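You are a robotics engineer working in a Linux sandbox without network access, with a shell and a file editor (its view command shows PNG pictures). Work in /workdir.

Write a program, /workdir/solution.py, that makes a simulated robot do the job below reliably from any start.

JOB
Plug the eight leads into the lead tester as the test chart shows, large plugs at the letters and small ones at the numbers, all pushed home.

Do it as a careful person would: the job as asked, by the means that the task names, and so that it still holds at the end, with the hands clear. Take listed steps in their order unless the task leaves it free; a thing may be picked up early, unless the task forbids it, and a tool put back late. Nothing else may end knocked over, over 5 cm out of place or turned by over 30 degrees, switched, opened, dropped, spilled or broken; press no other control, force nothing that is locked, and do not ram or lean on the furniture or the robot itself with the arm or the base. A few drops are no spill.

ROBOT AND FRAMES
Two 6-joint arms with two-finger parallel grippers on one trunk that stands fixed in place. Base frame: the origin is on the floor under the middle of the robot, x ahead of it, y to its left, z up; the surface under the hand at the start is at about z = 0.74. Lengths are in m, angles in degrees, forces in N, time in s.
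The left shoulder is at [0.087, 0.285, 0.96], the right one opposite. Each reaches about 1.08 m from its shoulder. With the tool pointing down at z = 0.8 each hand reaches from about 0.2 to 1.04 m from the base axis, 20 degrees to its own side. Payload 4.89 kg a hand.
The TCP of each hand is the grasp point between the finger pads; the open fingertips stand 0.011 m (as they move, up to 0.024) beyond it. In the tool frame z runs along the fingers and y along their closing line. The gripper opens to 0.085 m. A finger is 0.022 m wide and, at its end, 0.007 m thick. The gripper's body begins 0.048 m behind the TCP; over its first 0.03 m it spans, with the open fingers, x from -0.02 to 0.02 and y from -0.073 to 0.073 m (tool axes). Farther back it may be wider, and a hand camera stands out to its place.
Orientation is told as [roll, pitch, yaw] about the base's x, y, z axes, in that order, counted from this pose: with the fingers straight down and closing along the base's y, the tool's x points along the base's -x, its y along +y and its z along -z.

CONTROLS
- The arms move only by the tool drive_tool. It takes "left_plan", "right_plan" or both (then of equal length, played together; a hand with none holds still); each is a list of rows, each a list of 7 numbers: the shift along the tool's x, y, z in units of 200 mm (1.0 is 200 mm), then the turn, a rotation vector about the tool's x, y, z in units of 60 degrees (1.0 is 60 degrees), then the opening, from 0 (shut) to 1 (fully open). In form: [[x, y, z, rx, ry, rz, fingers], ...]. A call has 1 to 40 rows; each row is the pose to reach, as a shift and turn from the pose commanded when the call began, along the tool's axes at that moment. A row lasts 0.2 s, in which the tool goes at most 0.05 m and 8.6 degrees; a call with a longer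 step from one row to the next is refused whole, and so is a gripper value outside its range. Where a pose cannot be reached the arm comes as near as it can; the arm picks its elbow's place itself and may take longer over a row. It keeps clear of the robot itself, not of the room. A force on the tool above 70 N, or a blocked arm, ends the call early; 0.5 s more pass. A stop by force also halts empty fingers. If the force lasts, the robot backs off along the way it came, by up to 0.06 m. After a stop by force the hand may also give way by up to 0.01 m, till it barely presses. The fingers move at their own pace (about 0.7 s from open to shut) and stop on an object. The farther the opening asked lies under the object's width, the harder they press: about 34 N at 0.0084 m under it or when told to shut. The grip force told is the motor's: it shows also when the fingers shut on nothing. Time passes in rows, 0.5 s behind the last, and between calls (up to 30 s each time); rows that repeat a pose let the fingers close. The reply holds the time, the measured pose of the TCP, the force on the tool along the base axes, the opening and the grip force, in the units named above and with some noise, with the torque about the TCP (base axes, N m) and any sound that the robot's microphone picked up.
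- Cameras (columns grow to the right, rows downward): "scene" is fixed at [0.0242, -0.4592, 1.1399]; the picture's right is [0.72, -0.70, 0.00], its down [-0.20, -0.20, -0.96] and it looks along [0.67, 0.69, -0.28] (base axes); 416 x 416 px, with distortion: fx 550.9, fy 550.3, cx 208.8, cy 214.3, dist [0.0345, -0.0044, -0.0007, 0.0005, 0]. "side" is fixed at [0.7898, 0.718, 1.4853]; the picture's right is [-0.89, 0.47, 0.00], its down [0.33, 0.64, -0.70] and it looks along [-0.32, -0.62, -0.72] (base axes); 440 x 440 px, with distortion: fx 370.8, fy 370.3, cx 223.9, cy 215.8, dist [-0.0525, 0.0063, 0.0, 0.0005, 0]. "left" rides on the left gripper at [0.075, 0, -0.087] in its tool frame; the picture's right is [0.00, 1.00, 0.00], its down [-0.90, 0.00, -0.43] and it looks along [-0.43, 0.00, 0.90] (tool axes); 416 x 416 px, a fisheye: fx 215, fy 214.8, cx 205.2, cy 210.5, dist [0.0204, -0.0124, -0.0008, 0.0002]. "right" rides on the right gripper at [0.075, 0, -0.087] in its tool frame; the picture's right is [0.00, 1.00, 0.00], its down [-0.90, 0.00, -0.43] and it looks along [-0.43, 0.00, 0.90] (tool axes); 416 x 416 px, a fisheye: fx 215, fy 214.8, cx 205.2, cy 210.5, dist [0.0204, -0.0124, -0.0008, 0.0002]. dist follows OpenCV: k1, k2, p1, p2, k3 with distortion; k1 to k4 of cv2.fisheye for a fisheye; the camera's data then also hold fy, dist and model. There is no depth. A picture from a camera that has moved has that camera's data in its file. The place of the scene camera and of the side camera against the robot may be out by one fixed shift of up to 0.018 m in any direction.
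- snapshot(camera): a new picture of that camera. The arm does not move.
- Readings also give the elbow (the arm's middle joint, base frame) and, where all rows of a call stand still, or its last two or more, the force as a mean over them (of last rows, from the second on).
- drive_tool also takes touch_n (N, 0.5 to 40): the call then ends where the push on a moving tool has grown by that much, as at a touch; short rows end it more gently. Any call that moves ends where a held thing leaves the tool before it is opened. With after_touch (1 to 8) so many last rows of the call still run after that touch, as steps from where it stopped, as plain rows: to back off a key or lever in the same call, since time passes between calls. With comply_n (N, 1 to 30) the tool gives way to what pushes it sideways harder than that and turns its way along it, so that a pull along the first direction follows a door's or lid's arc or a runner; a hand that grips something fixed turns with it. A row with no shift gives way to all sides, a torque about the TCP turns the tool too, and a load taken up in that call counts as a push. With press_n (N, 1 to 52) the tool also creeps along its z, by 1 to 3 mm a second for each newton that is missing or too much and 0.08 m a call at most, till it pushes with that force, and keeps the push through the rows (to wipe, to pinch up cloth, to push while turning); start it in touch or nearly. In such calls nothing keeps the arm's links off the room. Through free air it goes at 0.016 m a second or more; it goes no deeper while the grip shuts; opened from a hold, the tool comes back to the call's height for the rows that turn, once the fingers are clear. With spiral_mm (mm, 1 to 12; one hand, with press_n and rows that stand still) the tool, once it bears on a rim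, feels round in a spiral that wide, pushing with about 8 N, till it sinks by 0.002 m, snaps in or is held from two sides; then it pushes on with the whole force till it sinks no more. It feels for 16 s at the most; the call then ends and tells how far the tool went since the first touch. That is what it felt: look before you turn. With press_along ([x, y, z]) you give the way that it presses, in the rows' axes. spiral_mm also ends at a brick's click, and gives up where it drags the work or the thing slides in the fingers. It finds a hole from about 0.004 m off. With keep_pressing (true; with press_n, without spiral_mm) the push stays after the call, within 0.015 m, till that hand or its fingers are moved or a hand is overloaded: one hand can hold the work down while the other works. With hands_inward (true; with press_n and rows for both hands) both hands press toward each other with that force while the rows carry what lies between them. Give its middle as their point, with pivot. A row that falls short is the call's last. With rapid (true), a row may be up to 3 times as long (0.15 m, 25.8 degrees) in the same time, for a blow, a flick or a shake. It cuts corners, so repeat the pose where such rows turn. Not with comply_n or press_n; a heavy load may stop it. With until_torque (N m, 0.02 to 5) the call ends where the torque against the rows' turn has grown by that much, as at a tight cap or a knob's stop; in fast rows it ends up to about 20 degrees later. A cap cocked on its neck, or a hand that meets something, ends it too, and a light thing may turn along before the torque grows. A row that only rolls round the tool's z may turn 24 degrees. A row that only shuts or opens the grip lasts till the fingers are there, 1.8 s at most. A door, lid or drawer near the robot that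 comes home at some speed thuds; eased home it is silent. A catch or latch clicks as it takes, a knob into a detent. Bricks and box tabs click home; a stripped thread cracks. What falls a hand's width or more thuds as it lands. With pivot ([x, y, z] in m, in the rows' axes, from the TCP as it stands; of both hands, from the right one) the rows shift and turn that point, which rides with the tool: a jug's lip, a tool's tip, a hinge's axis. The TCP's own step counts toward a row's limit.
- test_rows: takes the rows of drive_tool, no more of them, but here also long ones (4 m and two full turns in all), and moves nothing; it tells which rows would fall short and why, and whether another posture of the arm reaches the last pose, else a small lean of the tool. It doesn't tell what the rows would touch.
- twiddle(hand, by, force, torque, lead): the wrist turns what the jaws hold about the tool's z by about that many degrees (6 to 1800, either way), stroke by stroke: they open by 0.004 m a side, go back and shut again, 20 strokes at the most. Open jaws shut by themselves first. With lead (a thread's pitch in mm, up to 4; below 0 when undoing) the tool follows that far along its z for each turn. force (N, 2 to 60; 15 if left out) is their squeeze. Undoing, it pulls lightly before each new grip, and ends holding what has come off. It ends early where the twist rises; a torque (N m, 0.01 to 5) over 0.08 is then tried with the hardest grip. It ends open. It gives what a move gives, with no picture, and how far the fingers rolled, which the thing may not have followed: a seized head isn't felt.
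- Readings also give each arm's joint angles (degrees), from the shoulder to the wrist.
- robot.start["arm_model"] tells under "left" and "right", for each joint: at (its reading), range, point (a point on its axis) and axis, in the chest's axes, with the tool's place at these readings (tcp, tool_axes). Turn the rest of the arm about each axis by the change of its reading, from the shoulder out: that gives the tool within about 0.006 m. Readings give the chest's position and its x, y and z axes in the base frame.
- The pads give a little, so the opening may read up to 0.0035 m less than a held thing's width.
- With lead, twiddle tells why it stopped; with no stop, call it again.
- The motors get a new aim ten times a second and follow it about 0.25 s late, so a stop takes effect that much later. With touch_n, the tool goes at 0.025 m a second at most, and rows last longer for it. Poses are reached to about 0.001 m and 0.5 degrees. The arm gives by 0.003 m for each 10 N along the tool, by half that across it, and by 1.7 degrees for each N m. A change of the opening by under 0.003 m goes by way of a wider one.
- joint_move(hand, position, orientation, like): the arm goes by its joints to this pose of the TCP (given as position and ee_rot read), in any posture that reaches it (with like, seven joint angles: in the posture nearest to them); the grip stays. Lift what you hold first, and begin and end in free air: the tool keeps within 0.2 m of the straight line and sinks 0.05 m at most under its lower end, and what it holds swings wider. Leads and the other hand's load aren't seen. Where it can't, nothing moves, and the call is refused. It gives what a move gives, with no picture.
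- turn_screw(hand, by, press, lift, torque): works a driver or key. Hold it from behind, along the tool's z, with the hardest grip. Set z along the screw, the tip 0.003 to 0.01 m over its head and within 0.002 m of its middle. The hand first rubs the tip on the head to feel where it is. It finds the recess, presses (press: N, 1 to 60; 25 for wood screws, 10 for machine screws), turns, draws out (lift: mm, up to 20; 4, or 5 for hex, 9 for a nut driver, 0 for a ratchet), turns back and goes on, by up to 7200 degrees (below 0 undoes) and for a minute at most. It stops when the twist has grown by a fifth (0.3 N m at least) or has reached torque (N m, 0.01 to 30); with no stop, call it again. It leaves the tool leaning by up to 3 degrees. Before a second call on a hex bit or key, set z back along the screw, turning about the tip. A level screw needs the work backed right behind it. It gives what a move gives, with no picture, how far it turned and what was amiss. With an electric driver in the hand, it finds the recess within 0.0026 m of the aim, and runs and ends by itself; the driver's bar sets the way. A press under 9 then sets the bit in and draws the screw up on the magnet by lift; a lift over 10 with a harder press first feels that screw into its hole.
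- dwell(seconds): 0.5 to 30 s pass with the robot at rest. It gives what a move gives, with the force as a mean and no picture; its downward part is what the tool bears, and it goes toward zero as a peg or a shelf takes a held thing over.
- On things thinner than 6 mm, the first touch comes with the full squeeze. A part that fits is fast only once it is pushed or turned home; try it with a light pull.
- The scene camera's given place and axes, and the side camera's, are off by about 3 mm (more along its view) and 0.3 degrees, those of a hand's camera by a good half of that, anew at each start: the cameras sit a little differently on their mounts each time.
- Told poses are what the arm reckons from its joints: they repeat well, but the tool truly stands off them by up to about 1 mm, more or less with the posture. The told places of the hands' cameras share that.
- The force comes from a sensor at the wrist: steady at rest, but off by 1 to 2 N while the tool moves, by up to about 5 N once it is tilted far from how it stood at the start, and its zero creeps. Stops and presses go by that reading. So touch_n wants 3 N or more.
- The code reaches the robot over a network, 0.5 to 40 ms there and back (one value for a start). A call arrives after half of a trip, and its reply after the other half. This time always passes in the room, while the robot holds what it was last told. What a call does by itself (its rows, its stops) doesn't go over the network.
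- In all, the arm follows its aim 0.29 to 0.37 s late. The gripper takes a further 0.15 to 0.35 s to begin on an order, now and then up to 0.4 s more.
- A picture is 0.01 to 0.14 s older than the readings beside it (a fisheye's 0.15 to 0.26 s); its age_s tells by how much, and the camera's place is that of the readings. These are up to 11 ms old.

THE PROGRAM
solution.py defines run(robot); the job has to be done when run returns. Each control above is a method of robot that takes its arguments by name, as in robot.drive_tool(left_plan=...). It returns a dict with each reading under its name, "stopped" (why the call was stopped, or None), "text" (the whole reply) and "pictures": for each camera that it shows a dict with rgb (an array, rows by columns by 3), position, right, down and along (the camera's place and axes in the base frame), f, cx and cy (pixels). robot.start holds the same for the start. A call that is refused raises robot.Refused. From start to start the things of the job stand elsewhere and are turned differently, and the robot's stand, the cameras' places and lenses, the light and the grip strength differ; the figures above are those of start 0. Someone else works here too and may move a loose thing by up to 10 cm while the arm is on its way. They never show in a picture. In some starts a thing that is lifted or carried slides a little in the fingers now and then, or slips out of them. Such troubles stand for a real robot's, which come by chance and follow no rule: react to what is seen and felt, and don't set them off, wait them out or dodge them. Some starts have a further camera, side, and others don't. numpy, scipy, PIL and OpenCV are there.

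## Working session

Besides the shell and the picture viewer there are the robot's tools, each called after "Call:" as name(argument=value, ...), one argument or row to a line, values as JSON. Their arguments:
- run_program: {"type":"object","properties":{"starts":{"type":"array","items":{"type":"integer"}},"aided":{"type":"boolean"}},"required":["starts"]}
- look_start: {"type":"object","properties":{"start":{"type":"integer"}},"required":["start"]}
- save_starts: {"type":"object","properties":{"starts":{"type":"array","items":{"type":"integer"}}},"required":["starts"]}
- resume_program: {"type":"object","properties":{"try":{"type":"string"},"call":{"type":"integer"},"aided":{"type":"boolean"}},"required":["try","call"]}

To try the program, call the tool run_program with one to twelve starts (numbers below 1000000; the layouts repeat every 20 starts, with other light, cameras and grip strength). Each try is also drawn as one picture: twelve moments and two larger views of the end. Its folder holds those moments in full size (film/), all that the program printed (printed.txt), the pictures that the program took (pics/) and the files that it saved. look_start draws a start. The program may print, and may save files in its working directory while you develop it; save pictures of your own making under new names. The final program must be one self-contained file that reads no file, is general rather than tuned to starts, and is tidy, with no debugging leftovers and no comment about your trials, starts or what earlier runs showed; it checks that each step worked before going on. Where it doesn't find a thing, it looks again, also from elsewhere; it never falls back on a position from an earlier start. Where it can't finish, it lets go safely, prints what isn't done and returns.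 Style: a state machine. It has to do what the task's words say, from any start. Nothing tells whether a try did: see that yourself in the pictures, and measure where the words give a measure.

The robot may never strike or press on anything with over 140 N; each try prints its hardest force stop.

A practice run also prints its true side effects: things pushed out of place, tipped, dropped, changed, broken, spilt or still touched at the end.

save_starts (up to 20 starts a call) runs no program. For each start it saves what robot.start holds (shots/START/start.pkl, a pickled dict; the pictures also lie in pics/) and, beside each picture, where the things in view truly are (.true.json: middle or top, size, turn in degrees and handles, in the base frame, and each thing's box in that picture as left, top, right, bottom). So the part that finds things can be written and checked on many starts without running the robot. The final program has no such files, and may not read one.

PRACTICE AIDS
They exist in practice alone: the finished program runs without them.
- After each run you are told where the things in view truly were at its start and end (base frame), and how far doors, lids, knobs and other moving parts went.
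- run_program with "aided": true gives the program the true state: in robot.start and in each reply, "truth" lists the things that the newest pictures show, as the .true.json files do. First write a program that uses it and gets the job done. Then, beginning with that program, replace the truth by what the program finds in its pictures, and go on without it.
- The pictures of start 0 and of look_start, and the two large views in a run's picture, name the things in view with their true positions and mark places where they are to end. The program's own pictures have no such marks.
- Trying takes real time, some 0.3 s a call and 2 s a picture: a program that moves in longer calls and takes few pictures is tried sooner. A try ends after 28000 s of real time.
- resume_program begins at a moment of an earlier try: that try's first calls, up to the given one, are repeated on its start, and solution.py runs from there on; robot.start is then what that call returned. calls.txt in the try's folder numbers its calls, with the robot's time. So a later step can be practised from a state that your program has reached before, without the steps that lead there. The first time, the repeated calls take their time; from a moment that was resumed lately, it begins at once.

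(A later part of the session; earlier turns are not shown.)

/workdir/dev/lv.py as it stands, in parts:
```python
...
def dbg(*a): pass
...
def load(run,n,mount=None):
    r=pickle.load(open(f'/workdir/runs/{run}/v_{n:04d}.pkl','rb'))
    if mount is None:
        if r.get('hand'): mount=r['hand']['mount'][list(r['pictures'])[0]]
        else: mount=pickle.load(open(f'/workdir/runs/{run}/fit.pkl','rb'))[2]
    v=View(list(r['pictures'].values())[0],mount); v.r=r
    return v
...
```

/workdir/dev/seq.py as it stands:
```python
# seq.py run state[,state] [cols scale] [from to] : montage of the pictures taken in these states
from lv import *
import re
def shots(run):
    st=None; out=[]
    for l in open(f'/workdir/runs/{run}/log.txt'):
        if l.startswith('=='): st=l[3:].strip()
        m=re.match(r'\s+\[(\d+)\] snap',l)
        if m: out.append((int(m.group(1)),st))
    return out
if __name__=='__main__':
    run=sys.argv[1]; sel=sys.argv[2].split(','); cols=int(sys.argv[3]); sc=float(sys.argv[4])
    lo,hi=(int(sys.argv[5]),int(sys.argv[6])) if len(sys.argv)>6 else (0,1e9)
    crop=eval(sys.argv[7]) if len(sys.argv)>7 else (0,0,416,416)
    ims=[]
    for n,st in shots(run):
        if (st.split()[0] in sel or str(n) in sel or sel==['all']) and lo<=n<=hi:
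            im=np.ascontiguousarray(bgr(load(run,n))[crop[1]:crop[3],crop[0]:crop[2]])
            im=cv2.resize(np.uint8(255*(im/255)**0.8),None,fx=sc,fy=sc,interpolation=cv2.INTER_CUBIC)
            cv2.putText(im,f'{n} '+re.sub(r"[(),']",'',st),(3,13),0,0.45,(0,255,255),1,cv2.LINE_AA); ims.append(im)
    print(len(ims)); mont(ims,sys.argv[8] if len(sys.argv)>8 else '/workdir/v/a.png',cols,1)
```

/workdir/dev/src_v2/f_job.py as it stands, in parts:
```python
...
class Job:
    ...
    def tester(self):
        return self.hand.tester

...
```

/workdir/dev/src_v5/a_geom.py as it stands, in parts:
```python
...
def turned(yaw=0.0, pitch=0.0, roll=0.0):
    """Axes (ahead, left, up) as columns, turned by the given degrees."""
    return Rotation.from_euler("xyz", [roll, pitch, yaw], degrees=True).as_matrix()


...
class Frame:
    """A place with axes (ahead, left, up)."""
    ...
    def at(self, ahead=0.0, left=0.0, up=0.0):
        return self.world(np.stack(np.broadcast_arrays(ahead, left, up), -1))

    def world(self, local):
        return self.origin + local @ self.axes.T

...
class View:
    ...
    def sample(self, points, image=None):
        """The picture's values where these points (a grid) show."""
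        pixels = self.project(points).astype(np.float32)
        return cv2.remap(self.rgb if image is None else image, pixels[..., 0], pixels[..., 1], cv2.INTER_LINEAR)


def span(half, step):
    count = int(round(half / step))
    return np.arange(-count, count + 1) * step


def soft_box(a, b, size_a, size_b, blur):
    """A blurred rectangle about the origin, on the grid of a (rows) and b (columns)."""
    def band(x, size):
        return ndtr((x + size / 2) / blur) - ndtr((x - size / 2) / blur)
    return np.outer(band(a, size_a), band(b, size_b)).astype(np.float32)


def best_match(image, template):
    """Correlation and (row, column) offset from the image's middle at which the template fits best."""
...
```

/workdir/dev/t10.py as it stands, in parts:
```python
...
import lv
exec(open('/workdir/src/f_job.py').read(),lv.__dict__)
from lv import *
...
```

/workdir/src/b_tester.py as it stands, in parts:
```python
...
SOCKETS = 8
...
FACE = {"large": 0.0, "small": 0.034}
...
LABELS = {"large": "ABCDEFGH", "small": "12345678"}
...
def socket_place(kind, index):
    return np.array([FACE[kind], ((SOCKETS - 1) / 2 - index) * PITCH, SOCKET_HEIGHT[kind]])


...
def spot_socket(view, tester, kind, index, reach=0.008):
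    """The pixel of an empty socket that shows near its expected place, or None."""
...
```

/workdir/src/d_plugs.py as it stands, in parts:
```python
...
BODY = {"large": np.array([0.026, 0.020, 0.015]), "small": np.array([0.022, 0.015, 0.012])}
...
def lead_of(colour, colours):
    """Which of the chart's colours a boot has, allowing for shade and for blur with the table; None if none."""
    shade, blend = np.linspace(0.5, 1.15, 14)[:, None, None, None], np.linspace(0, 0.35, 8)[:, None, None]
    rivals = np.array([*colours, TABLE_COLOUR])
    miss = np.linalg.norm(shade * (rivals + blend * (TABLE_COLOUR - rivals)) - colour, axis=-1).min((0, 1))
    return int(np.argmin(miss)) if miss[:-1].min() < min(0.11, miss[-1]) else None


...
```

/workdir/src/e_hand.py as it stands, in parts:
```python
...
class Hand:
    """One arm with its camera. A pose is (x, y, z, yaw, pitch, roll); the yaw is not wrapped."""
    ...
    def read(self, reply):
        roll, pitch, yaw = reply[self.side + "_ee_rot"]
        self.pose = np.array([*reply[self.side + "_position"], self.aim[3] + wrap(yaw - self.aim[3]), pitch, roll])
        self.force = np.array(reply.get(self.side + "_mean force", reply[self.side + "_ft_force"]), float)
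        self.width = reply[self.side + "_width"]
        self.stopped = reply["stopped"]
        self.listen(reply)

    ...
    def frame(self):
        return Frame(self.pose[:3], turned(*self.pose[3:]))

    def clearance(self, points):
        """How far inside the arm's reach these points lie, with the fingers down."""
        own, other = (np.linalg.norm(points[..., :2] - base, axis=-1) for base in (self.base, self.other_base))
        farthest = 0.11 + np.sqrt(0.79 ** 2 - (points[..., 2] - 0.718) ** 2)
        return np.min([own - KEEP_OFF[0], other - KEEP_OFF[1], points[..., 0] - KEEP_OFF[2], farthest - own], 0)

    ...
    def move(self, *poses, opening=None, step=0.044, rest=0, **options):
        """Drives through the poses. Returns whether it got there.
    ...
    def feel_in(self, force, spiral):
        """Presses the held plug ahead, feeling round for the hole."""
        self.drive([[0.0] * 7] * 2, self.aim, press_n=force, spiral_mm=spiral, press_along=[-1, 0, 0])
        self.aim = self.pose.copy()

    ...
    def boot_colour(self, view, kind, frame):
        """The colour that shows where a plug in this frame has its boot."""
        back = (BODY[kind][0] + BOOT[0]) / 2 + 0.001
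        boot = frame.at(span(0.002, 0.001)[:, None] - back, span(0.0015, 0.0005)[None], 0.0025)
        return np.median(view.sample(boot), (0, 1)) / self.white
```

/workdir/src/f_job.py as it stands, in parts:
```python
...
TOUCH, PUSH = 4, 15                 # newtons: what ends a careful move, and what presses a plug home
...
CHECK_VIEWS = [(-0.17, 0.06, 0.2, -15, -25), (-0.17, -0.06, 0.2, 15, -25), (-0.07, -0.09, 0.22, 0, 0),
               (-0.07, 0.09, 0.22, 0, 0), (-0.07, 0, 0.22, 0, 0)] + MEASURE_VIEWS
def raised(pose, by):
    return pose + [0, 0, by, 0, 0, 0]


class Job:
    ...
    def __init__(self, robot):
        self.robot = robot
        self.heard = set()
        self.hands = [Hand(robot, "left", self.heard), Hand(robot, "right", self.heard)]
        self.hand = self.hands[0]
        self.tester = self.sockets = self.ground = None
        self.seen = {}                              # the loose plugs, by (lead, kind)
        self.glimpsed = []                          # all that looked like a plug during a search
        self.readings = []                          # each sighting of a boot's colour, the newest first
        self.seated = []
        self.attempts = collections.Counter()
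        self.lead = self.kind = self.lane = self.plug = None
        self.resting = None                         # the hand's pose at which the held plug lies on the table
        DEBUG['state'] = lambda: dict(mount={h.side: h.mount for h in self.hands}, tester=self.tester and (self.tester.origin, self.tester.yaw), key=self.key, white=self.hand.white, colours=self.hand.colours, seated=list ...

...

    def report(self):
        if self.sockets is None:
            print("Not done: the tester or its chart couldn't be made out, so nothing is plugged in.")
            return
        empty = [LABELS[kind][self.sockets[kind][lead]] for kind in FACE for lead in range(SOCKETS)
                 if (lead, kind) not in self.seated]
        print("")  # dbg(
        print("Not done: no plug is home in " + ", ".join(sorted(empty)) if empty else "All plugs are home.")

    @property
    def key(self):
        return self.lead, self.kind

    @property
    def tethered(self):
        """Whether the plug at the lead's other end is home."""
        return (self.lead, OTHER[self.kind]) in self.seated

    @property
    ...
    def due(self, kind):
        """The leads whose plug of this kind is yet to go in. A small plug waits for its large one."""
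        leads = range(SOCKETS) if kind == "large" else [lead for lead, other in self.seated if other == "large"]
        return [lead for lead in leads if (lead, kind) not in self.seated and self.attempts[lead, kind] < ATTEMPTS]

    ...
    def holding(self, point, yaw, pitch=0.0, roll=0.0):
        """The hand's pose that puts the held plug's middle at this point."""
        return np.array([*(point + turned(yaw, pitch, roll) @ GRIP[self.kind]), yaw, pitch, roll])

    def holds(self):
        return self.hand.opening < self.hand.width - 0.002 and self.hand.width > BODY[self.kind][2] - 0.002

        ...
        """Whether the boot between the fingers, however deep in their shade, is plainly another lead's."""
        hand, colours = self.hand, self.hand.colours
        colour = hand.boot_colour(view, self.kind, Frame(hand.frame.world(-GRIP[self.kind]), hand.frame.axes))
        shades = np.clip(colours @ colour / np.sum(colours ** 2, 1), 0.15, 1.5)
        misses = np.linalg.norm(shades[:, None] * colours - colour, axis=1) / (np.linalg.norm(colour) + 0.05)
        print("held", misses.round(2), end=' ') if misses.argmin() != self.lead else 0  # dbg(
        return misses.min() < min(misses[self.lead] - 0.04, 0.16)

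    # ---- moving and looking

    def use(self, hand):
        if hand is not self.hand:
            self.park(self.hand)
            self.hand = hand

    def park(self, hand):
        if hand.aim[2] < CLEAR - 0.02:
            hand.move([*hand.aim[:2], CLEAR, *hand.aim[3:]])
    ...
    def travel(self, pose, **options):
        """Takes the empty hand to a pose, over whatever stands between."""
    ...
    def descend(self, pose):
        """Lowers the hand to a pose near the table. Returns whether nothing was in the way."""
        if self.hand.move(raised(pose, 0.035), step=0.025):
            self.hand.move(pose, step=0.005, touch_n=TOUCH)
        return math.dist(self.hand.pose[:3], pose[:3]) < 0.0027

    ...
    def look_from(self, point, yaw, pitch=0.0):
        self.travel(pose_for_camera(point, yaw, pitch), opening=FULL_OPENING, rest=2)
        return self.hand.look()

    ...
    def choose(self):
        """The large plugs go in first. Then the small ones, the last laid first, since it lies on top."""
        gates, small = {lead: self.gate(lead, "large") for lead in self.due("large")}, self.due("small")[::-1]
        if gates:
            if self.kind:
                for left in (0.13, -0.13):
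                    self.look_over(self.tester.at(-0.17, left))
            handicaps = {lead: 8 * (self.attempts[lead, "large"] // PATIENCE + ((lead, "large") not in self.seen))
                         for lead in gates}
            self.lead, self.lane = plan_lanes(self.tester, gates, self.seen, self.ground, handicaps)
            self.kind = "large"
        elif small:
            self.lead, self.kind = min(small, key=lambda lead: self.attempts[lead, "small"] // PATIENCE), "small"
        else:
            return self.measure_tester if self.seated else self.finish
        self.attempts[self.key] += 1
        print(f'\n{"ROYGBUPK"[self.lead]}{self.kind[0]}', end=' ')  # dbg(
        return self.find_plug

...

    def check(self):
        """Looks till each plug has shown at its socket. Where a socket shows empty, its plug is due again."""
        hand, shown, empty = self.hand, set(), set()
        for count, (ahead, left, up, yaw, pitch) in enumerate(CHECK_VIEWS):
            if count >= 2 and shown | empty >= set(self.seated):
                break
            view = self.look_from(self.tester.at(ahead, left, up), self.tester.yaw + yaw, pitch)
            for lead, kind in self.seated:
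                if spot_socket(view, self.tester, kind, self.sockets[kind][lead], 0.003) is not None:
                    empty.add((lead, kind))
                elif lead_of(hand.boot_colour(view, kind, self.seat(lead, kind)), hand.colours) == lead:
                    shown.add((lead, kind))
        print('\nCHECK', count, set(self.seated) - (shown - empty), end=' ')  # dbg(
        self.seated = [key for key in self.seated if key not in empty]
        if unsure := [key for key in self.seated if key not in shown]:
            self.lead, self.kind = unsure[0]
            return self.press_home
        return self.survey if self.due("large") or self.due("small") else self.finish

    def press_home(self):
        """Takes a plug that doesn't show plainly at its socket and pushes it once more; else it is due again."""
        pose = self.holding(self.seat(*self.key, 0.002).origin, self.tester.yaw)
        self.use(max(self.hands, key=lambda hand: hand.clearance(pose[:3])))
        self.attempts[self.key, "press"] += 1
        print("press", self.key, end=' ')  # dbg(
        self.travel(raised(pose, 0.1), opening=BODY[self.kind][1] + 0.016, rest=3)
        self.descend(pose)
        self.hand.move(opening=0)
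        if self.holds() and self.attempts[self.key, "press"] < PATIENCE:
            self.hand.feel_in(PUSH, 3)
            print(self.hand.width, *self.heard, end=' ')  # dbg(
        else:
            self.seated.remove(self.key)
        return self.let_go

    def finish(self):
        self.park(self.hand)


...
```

View /workdir/v/a.png

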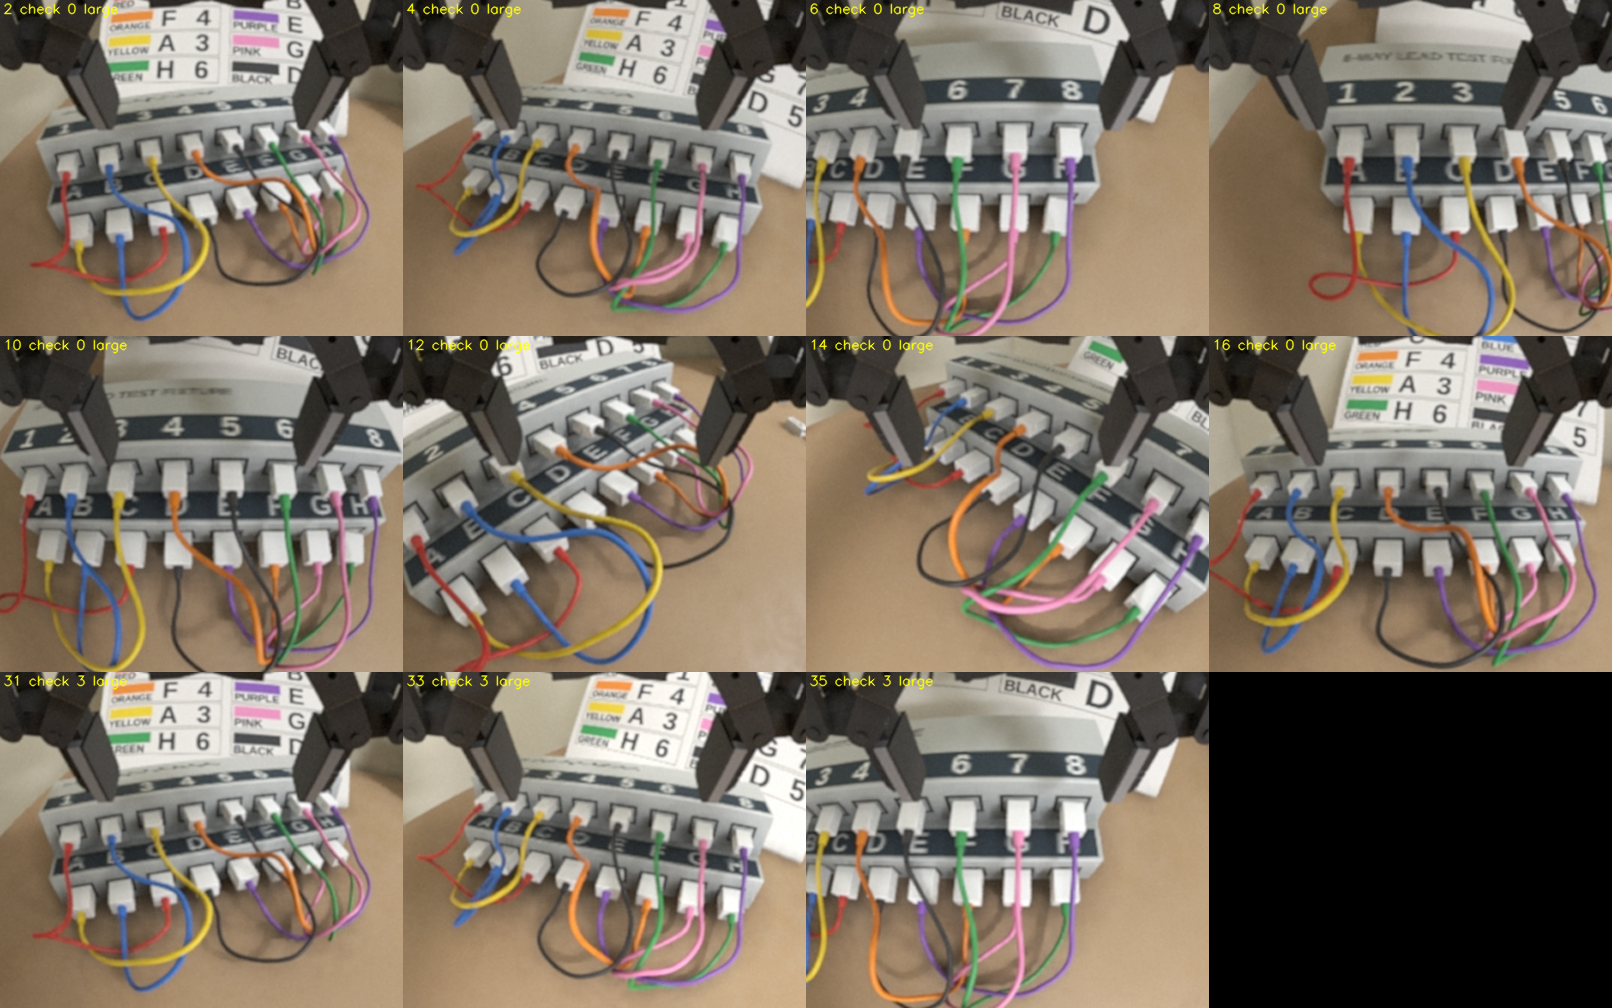

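```bash
cd /workdir/dev; cat > t30.py <<'EOF'
from seq import *
import os
SOCK=dict(large=[2,5,0,7,1,4,6,3],small=[0,3,2,5,1,7,6,4])
SOCK=dict(large=[2,5,0,7,1,4,6,3],small=[0,3,2,5,1,7,6,4])
def body_fit(view,frame,kind,white):
    step=0.0005
    L,W,H=BODY[kind]
    blur=0.9*np.linalg.norm(frame.origin-view.position)/view.focal[0]
    a,l=span(0.008,step),span(W/2+0.004,step)
    template=soft_box(a-L/2+0.003,l,L,W,blur)
    reach=0.005
    seen=view.sample(frame.at(span(0.008+reach,step)[:,None]-L/2+0.003,span(W/2+0.004+reach,step)[None],H/2),(view.rgb/white).min(2).astype(np.float32))
    s,off=best_match(seen,template)
    return s,off*step*1000
if __name__=='__main__':
  for run in sorted(os.listdir('/workdir/runs')):
    if int(run[:3])<24 or not os.path.exists(f'/workdir/runs/{run}/log.txt'): continue
    ns=[n for n,st in shots(run) if st.startswith('check')][:8]
    if len(ns)<2: continue
    vs=[load(run,n) for n in ns]; h=vs[0].r['hand']
    t=Frame(h['tester'][0],turned(h['tester'][1]))
    print(run,len(vs))
    for kind in FACE:
        for lead in range(8):
            fr=Frame(t.world(socket_place(kind,SOCK[kind][lead])-[BODY[kind][0]/2,0,0]),t.axes)
            r=[body_fit(v,fr,kind,h['white']) for v in vs]
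            if run in sys.argv[1:]: print('  ','ROYGBUPK'[lead]+kind[0],' '.join(f'{s:.2f}({o[0]:+.1f},{o[1]:+.1f})' for s,o in r))
EOF
python t30.py 028_start92 030_start109
```

```text
024_start78 2
024_start79 2
024_start92 2
024_start94 2
024_start95 2
024_start97 2
025_start92 2
026_start92 8
027_start92 8
028_start92 8
   Rl 0.00(+0.0,+0.0) 0.72(-4.2,-3.6) 0.81(-0.2,+0.7) 0.95(-1.7,+1.9) 0.84(-1.4,-3.1) 0.00(+0.0,+0.0) 0.69(-2.1,+0.4) 0.00(+0.0,+0.0)
   Ol 0.65(-3.6,+1.7) 0.00(+0.0,+0.0) 0.81(-1.5,+0.3) 0.88(-0.9,+0.0) 0.96(-1.2,+2.6) 0.60(-3.6,+2.5) 0.00(+0.0,+0.0) 0.76(-3.7,+0.1)
   Yl 0.85(-3.9,-3.5) 0.91(-3.4,-0.3) 0.91(-0.9,+1.1) 0.77(-2.1,-0.5) 0.86(-0.8,+0.2) 0.00(+0.0,+0.0) 0.00(+0.0,+0.0) 0.82(-3.7,-0.7)
   Gl 0.00(+0.0,+0.0) 0.00(+0.0,+0.0) 0.00(+0.0,+0.0) 0.00(+0.0,+0.0) 0.00(+0.0,+0.0) 0.00(+0.0,+0.0) 0.00(+0.0,+0.0) 0.00(+0.0,+0.0)
   Bl 0.78(-3.4,-0.0) 0.00(+0.0,+0.0) 0.89(-0.9,+1.5) 0.96(-2.1,+1.2) 0.00(+0.0,+0.0) 0.00(+0.0,+0.0) 0.00(+0.0,+0.0) 0.00(+0.0,+0.0)
   Ul 0.83(-2.6,+1.4) 0.79(-4.4,-1.8) 0.63(-2.1,-2.0) 0.00(+0.0,+0.0) 0.96(-1.0,+1.1) 0.88(-2.4,+1.5) 0.00(+0.0,+0.0) 0.81(-4.3,+1.1)
   Pl 0.91(-3.5,+2.3) 0.00(+0.0,+0.0) 0.88(-2.0,+2.0) 0.94(-1.2,+0.6) 0.94(-1.2,+2.7) 0.00(+0.0,+0.0) 0.00(+0.0,+0.0) 0.82(-4.2,+2.9)
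   Kl 0.89(-3.2,+1.0) 0.73(-4.3,-1.6) 0.00(+0.0,+0.0) 0.94(-1.4,+1.6) 0.96(-1.3,+0.8) 0.64(-1.1,-1.1) 0.00(+0.0,+0.0) 0.81(-4.3,+0.3)
   Rs 0.77(-2.6,-0.8) 0.77(-2.3,-0.9) 0.78(-0.3,-0.2) 0.82(-1.8,-0.3) 0.75(-1.6,+0.6) 0.82(-2.6,-0.1) 0.77(-1.0,-0.4) 0.55(-4.2,+1.1)
   Os 0.84(-2.8,+0.7) 0.71(-2.8,-1.6) 0.70(-0.7,+0.7) 0.91(-0.7,+1.2) 0.86(-1.6,+0.4) 0.91(-2.6,+1.2) 0.65(-2.1,+0.6) 0.86(-3.7,+0.1)
   Ys 0.86(-3.1,+0.4) 0.71(-2.3,+0.1) 0.72(-0.2,+0.9) 0.89(-1.1,+1.0) 0.76(-1.9,-1.0) 0.00(+0.0,+0.0) 0.74(-0.3,+0.1) 0.74(-2.2,-1.4)
   Gs 0.00(+0.0,+0.0) 0.00(+0.0,+0.0) 0.88(-2.7,+0.3) 0.94(-2.2,+3.9) 0.92(-2.8,+3.1) 0.00(+0.0,+0.0) 0.00(+0.0,+0.0) 0.00(+0.0,+0.0)
   Bs 0.81(-4.1,-0.9) 0.00(+0.0,+0.0) 0.76(-1.2,-0.5) 0.87(-1.5,+0.1) 0.70(-1.7,-0.0) 0.85(-4.1,+0.7) 0.82(-1.1,-0.7) 0.70(-4.2,-1.3)
   Us 0.79(-4.7,+4.4) 0.00(+0.0,+0.0) 0.89(-2.7,+3.1) 0.00(+0.0,+0.0) 0.93(-2.8,+4.4) 0.00(+0.0,+0.0) 0.00(+0.0,+0.0) 0.00(+0.0,+0.0)
   Ps 0.81(-4.4,+2.4) 0.85(-3.2,+1.5) 0.86(-0.7,+1.3) 0.94(-0.2,+1.0) 0.89(-0.3,+1.6) 0.91(-1.5,+0.6) 0.81(-2.5,+1.2) 0.83(-2.6,+1.5)
   Ks 0.86(-2.5,+1.0) 0.79(-3.1,-0.5) 0.73(-0.4,-1.6) 0.90(-0.5,+1.2) 0.89(-1.1,+1.2) 0.87(-2.2,+1.3) 0.69(-0.9,+0.5) 0.87(-2.7,+1.2)
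029_start101 2
029_start105 2
029_start108 2
029_start112 2
029_start119 2
029_start132 2
030_start103 2
030_start109 8
   Rl 0.92(-1.2,-0.1) 0.00(+0.0,+0.0) 0.92(+0.0,-1.9) 0.94(-0.6,+0.7) 0.92(-0.0,-3.7) 0.84(-0.7,-0.2) 0.84(-1.2,+1.7) 0.51(-4.4,-3.9)
   Ol 0.72(-3.5,+2.0) 0.86(-2.9,+0.0) 0.95(-0.9,-0.4) 0.66(-0.5,+1.8) 0.76(-1.9,+1.4) 0.92(-1.6,+2.3) 0.83(-2.7,-0.6) 0.00(+0.0,+0.0)
   Yl 0.86(-3.5,-1.6) 0.93(-0.5,-0.4) 0.62(-1.6,-0.7) 0.93(-1.4,-1.4) 0.68(-2.3,+0.0) 0.86(-2.5,-1.3) 0.67(+0.7,-1.1) 0.90(-0.2,-0.2)
   Gl 0.94(-2.1,+1.4) 0.84(-4.1,+2.4) 0.78(-0.3,+2.5) 0.96(-0.4,+1.6) 0.79(-0.5,+1.0) 0.00(+0.0,+0.0) 0.00(+0.0,+0.0) 0.92(-2.2,+1.6)
   Bl 0.00(+0.0,+0.0) 0.00(+0.0,+0.0) 0.77(+2.7,+0.0) 0.81(+3.9,+0.9) 0.00(+0.0,+0.0) 0.00(+0.0,+0.0) 0.76(-4.2,-3.5) 0.00(+0.0,+0.0)
   Ul 0.88(-2.7,+0.9) 0.82(-3.3,-1.9) 0.00(+0.0,+0.0) 0.96(-0.6,+0.6) 0.97(-1.3,-0.1) 0.95(-2.1,+0.6) 0.00(+0.0,+0.0) 0.88(-3.9,+0.3)
   Pl 0.92(-2.6,+1.7) 0.87(-2.3,+1.1) 0.94(-0.8,+0.5) 0.96(-0.3,+1.4) 0.91(-0.7,+1.1) 0.89(-1.0,+0.4) 0.00(+0.0,+0.0) 0.85(-2.2,+1.5)
   Kl 0.89(-2.6,+0.4) 0.71(-2.4,-3.9) 0.80(-0.4,-0.7) 0.95(-0.6,+0.5) 0.81(-1.6,-0.8) 0.90(-1.4,+0.5) 0.75(-1.3,-0.4) 0.65(-3.5,-0.7)
   Rs 0.65(-1.9,-4.6) 0.68(+1.3,+1.1) 0.71(-0.0,+0.5) 0.83(-0.3,-1.3) 0.66(-0.5,-0.1) 0.76(+0.7,-2.0) 0.77(+1.1,+1.7) 0.63(-0.8,+1.4)
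   Os 0.92(-2.2,+0.1) 0.72(-0.9,-3.2) 0.71(-0.7,-1.0) 0.92(-0.6,+0.3) 0.91(-1.2,-1.0) 0.93(-2.0,+0.5) 0.70(-1.6,-0.4) 0.89(-2.4,-1.2)
   Ys 0.90(-2.3,-0.1) 0.67(-0.5,-0.4) 0.64(-0.4,-0.7) 0.92(-0.6,+0.5) 0.79(-0.7,-2.3) 0.00(+0.0,+0.0) 0.70(-1.9,-0.5) 0.73(-0.4,-2.5)
   Gs 0.91(-2.2,-0.2) 0.88(-2.6,-1.2) 0.89(-1.0,-1.9) 0.93(-0.4,-0.3) 0.92(-0.9,-0.6) 0.94(-1.9,-0.1) 0.69(-3.6,-4.7) 0.90(-2.0,-0.6)
   Bs 0.83(-0.6,-1.2) 0.00(+0.0,+0.0) 0.69(-0.2,+0.4) 0.89(-0.5,-0.4) 0.00(+0.0,+0.0) 0.90(+0.2,-0.2) 0.61(-0.2,+0.6) 0.74(-0.3,+0.0)
   Us 0.93(-0.3,-0.5) 0.92(-0.2,-0.4) 0.90(+0.1,+0.2) 0.91(+0.2,-0.4) 0.95(-0.1,-0.3) 0.93(-0.5,-1.0) 0.87(-1.1,+0.4) 0.90(-0.6,-0.8)
   Ps 0.00(+0.0,+0.0) 0.88(-3.5,-0.6) 0.90(-2.1,-0.9) 0.94(-0.8,-0.0) 0.90(-1.0,-0.4) 0.96(-2.4,+0.3) 0.86(-3.2,-1.1) 0.87(-4.1,-0.1)
   Ks 0.89(-2.3,-0.5) 0.89(-1.9,-2.3) 0.78(-1.0,-3.4) 0.93(-0.7,-0.4) 0.93(-1.2,-1.0) 0.91(-2.4,-0.0) 0.63(-2.5,-1.6) 0.89(-3.3,-0.8)
030_start110 2
030_start113 2
030_start116 3
030_start121 2
```

```bash
cd /workdir/dev; cat > t31.py <<'EOF'
from seq import *
import os
SOCK=dict(large=[2,5,0,7,1,4,6,3],small=[0,3,2,5,1,7,6,4])
def boot(view,frame,kind,white,behind,half=0.001):
    back=BODY[kind][0]/2+behind
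    return np.median(view.sample(frame.at(span(half,0.001)[:,None]-back,span(0.0015,0.0005)[None],0.0025 if behind<0.0105 else 0.001)),(0,1))/white
for run in sorted(os.listdir('/workdir/runs')):
    if int(run[:3])<24 or not os.path.exists(f'/workdir/runs/{run}/log.txt'): continue
    ns=[n for n,st in shots(run) if st.startswith('check')][:8]
    if len(ns)<2: continue
    vs=[load(run,n) for n in ns]; h=vs[0].r['hand']
    t=Frame(h['tester'][0],turned(h['tester'][1]))
    if run not in sys.argv[1:]: continue
    print(run,len(vs))
    for kind in FACE:
        for lead in range(8):
            fr=Frame(t.world(socket_place(kind,SOCK[kind][lead])-[BODY[kind][0]/2,0,0]),t.axes)
            def ch(c):
                k=lead_of(c,h['colours']); return '.' if k is None else ('#' if k==lead else 'roygbupk'[k])
            print('  ','ROYGBUPK'[lead]+kind[0],' '.join(''.join(ch(boot(v,fr,kind,h['white'],b)) for b in (0.003,0.006,0.009,0.012,0.015,0.018)) for v in vs))
EOF
python t31.py 028_start92 030_start109 030_start116
```

```text
028_start92 8
   Rl ###### ###### ###### ##pbbp #oyyyy ####.. ###### ####oo
   Ol ###### ###### ##..gg .####. ####.. .##### ###### ..kkkr
   Yl ###### ###### ###### ###ooo ###### rrrrro kkkkkk ######
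   Gl ...... ...... .uuuuu ...... ...... kkkkkk uuuuuu ...p..
   Bl ###### ###### ###### ###### ###### ###### yy.yyy ######
   Ul ###### ###### ###### ###### #rop## ###### ###### ######
   Pl .####. ###### ###... ####.. #####. ##k##. ####.. ..###.
   Kl ###### ###### oo.### ###### ###### yy#### ###### ######
   Rs ###### ###### ###### ###### ###### ###### ###### ######
   Os ###### ###### ###### ###### ###### ###### ###### ######
   Ys ###### ###### ###### ###### ###### ###### ###### ######
   Gs ...#kk ###### ###### ##kkk. .###k. ...k.k ###### ....kk
   Bs ###### ###### ###### ###### ###### ###### ###### ######
   Us ...... .....k .###k. ...... ...... ...... ...#kk ......
   Ps ###### ###### ###### ###### ###### ###### ###### ######
   Ks ###### ###### ###### ###### ###### ###### ###### ######
030_start109 8
   Rl oo#### yy#..# #oyyyo #y#### yyyo## p...## #ooooo #o####
   Ol .ggggg ###### ###### ####.g ..###. ####.. ###### #####.
   Yl ###### ###kbb ###### ###### ###### ###### kkkkkk #.o.bb
   Gl ####.. ####.. ##pp.. ##.... ###... kkkkkk ####kk ####..
   Bl ###### kk.kkk ###### .##### u##### ...k## rk.kkk ..#.##
   Ul ###### ###### #kkk## ###### ###### ###### kk#### ######
   Pl ###kkk ###### ###### ###### ###### kk#### ###### ######
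   Kl ###### ###### ###### ###### oooooo ###### ###### ######
   Rs ###### ###### ###### ###### ###### ###### ###### ######
   Os ###### ###### ###### ###### ###### ###### ###### ######
   Ys ###### ###### ###### ###### ###### ###### ###### ######
   Gs ###### ###### ###### ###### ###### ###### ###### ######
   Bs ###### ###### ###### ###### ###### ###### ###### ######
   Us ###### ###### ###### ###### ###### ####kk ###### ######
   Ps ###### ###### ###### ###### ###### ###### #####k ######
   Ks ###### ###### ###### ###### ###### ###### ###### ######
030_start116 3
   Rl ubbkkk #oyyyy ######
   Ol ###### #k.### y.gggg
   Yl ###### ###### ######
   Gl ###### ###### ######
   Bl kk.kk. rrkkkk .##ukk
   Ul ###kkk ####kk ######
   Pl ###### ###### ######
   Kl oooooo #####r ######
   Rs ###### ###### ######
   Os ###### ###### ######
   Ys ###### ###### ######
   Gs ###### ###### ######
   Bs ###### ###### ######
   Us ####kk ###### ######
   Ps ###### ###### ######
   Ks ###### ###### ######
```

```bash
cd /workdir; cp -r src dev/src_v6; python - <<'EOF'
p='src/f_job.py'; s=open(p).read()
old=s[s.index("    def check(self):"):s.index("    def finish(self):")]
new='''    def check(self):
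        """Looks till each plug has shown at its socket. Where a socket shows empty, its plug is due again."""
        shown, empty = set(), set()
        for count, (ahead, left, up, yaw, pitch) in enumerate(CHECK_VIEWS):
            if count >= 2 and shown | empty >= set(self.seated):
                break
            view = self.look_from(self.tester.at(ahead, left, up), self.tester.yaw + yaw, pitch)
            for lead, kind in self.seated:
                if spot_socket(view, self.tester, kind, self.sockets[kind][lead], 0.003) is not None:
                    empty.add((lead, kind))
                elif self.shows_home(view, lead, kind):
                    shown.add((lead, kind))
        print('\\nCHECK', count, set(self.seated) - (shown - empty), end=' ')  # dbg(
        self.seated = [key for key in self.seated if key not in empty]
        self.unsure = [key for key in self.seated if key not in shown]
        for key in self.unsure:
            if self.attempts[key, "press"] < 2:
                self.lead, self.kind = key
                return self.press_home
        return self.survey if self.due("large") or self.due("small") else self.finish

    def press_home(self):
        """Pushes a plug that doesn't show at its socket once more. If the fingers find none there, it is due again."""
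        hand, pose = max(self.hands, key=lambda hand: hand.clearance(pose[:3])), None
        return self.let_go

'''
new=new[:new.index("        hand, pose = max")]+'''        pose = self.holding(self.seat(*self.key, 0.002).origin, self.tester.yaw)
        self.use(max(self.hands, key=lambda hand: hand.clearance(pose[:3])))
        self.attempts[self.key, "press"] += 1
        print("press", self.key, end=' ')  # dbg(
        if self.travel(raised(pose, 0.1), opening=BODY[self.kind][1] + 0.016, rest=3) and self.descend(pose):
            self.hand.move(opening=0)
            if self.holds():
                self.hand.feel_in(PUSH, 3)
                print(self.hand.width, *self.heard, end=' ')  # dbg(
            else:
                self.seated.remove(self.key)
        return self.let_go

'''
s=s.replace(old,new)
s=s.replace('''    # ---- moving and looking
''','''    def shows_home(self, view, lead, kind):
        """Whether the lead's colour shows straight behind the seated plug. Other wires may cover a part of it."""
        colours = (self.hand.boot_colour(view, kind, self.seat(lead, kind, back)) for back in (-0.002, 0.002, 0.006))
        return any(lead_of(colour, self.hand.colours) == lead for colour in colours)

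    # ---- moving and looking
''')
s=s.replace('''        self.seated = []
''','''        self.seated = []                            # the plugs that have snapped in,
        self.unsure = []                            # and those of them that didn't show at the last check
''')
old=s[s.index("    def report(self):"):s.index("    @property\n    def key")]
new='''    def report(self):
        def names(keys):
            return ", ".join(sorted(LABELS[kind][self.sockets[kind][lead]] for lead, kind in keys))

        missing = set(itertools.product(range(SOCKETS), FACE)) - set(self.seated)
        print("")  # dbg(
        if self.sockets is None:
            print("Not done: the tester or its chart couldn't be made out, so nothing is plugged in.")
        elif missing:
            print("Not done: no plug is home in", names(missing))
        elif self.unsure:
            print("All plugs have snapped in, but I couldn't see that they are still home in", names(self.unsure))
        else:
            print("All plugs are home.")

'''
s=s.replace(old,new)
open(p,'w').write(s)
EOF
cd dev; cat > t32.py <<'EOF'
from seq import *
import os
SOCK=dict(large=[2,5,0,7,1,4,6,3],small=[0,3,2,5,1,7,6,4])
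class H: pass
for run in sorted(os.listdir('/workdir/runs')):
    if int(run[:3])<24 or not os.path.exists(f'/workdir/runs/{run}/log.txt'): continue
    ns=[n for n,st in shots(run) if st.startswith('check')][:8]
    if len(ns)<2: continue
    vs=[load(run,n) for n in ns]; h=vs[0].r['hand']; hand=H(); hand.white=h['white']
    t=Frame(h['tester'][0],turned(h['tester'][1])); out=[]
    for kind in FACE:
        for lead in range(8):
            seat=lambda back: Frame(t.world(socket_place(kind,SOCK[kind][lead])-[BODY[kind][0]/2+back,0,0]),t.axes)
            r=[any(lead_of(Hand.boot_colour(hand,v,kind,seat(b)),h['colours'])==lead for b in (-0.002,0.002,0.006)) for v in vs]
            if not all(r[:2]): out.append('ROYGBUPK'[lead]+kind[0]+':'+''.join('#' if x else '.' for x in r))
    print(run,*out)
EOF
python t32.py
```

```text
024_start78 Yl:#.
024_start79 Pl:.#
024_start92 Pl:#. Us:.. Ps:..
024_start94 Bl:.#
024_start95 Ol:#.
024_start97
025_start92 Rl:.# Ol:.. Gl:.. Pl:.. Os:.# Us:.. Ks:.#
026_start92 Gl:........ Us:.##...#.
027_start92 Gl:........ Gs:.####.#. Us:..#.....
028_start92 Gl:........ Gs:.####.#. Us:..#.....
029_start101
029_start105
029_start108 Ol:#. Yl:#.
029_start112
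029_start119
029_start132
030_start103 Rl:.# Ol:#. Pl:.# Kl:.#
030_start109 Rl:#.##..## Ol:.####### Bl:#.###..#
030_start110
030_start113 Ol:#.
030_start116 Rl:..# Bl:..# Kl:.##
030_start121 Ol:#.
```

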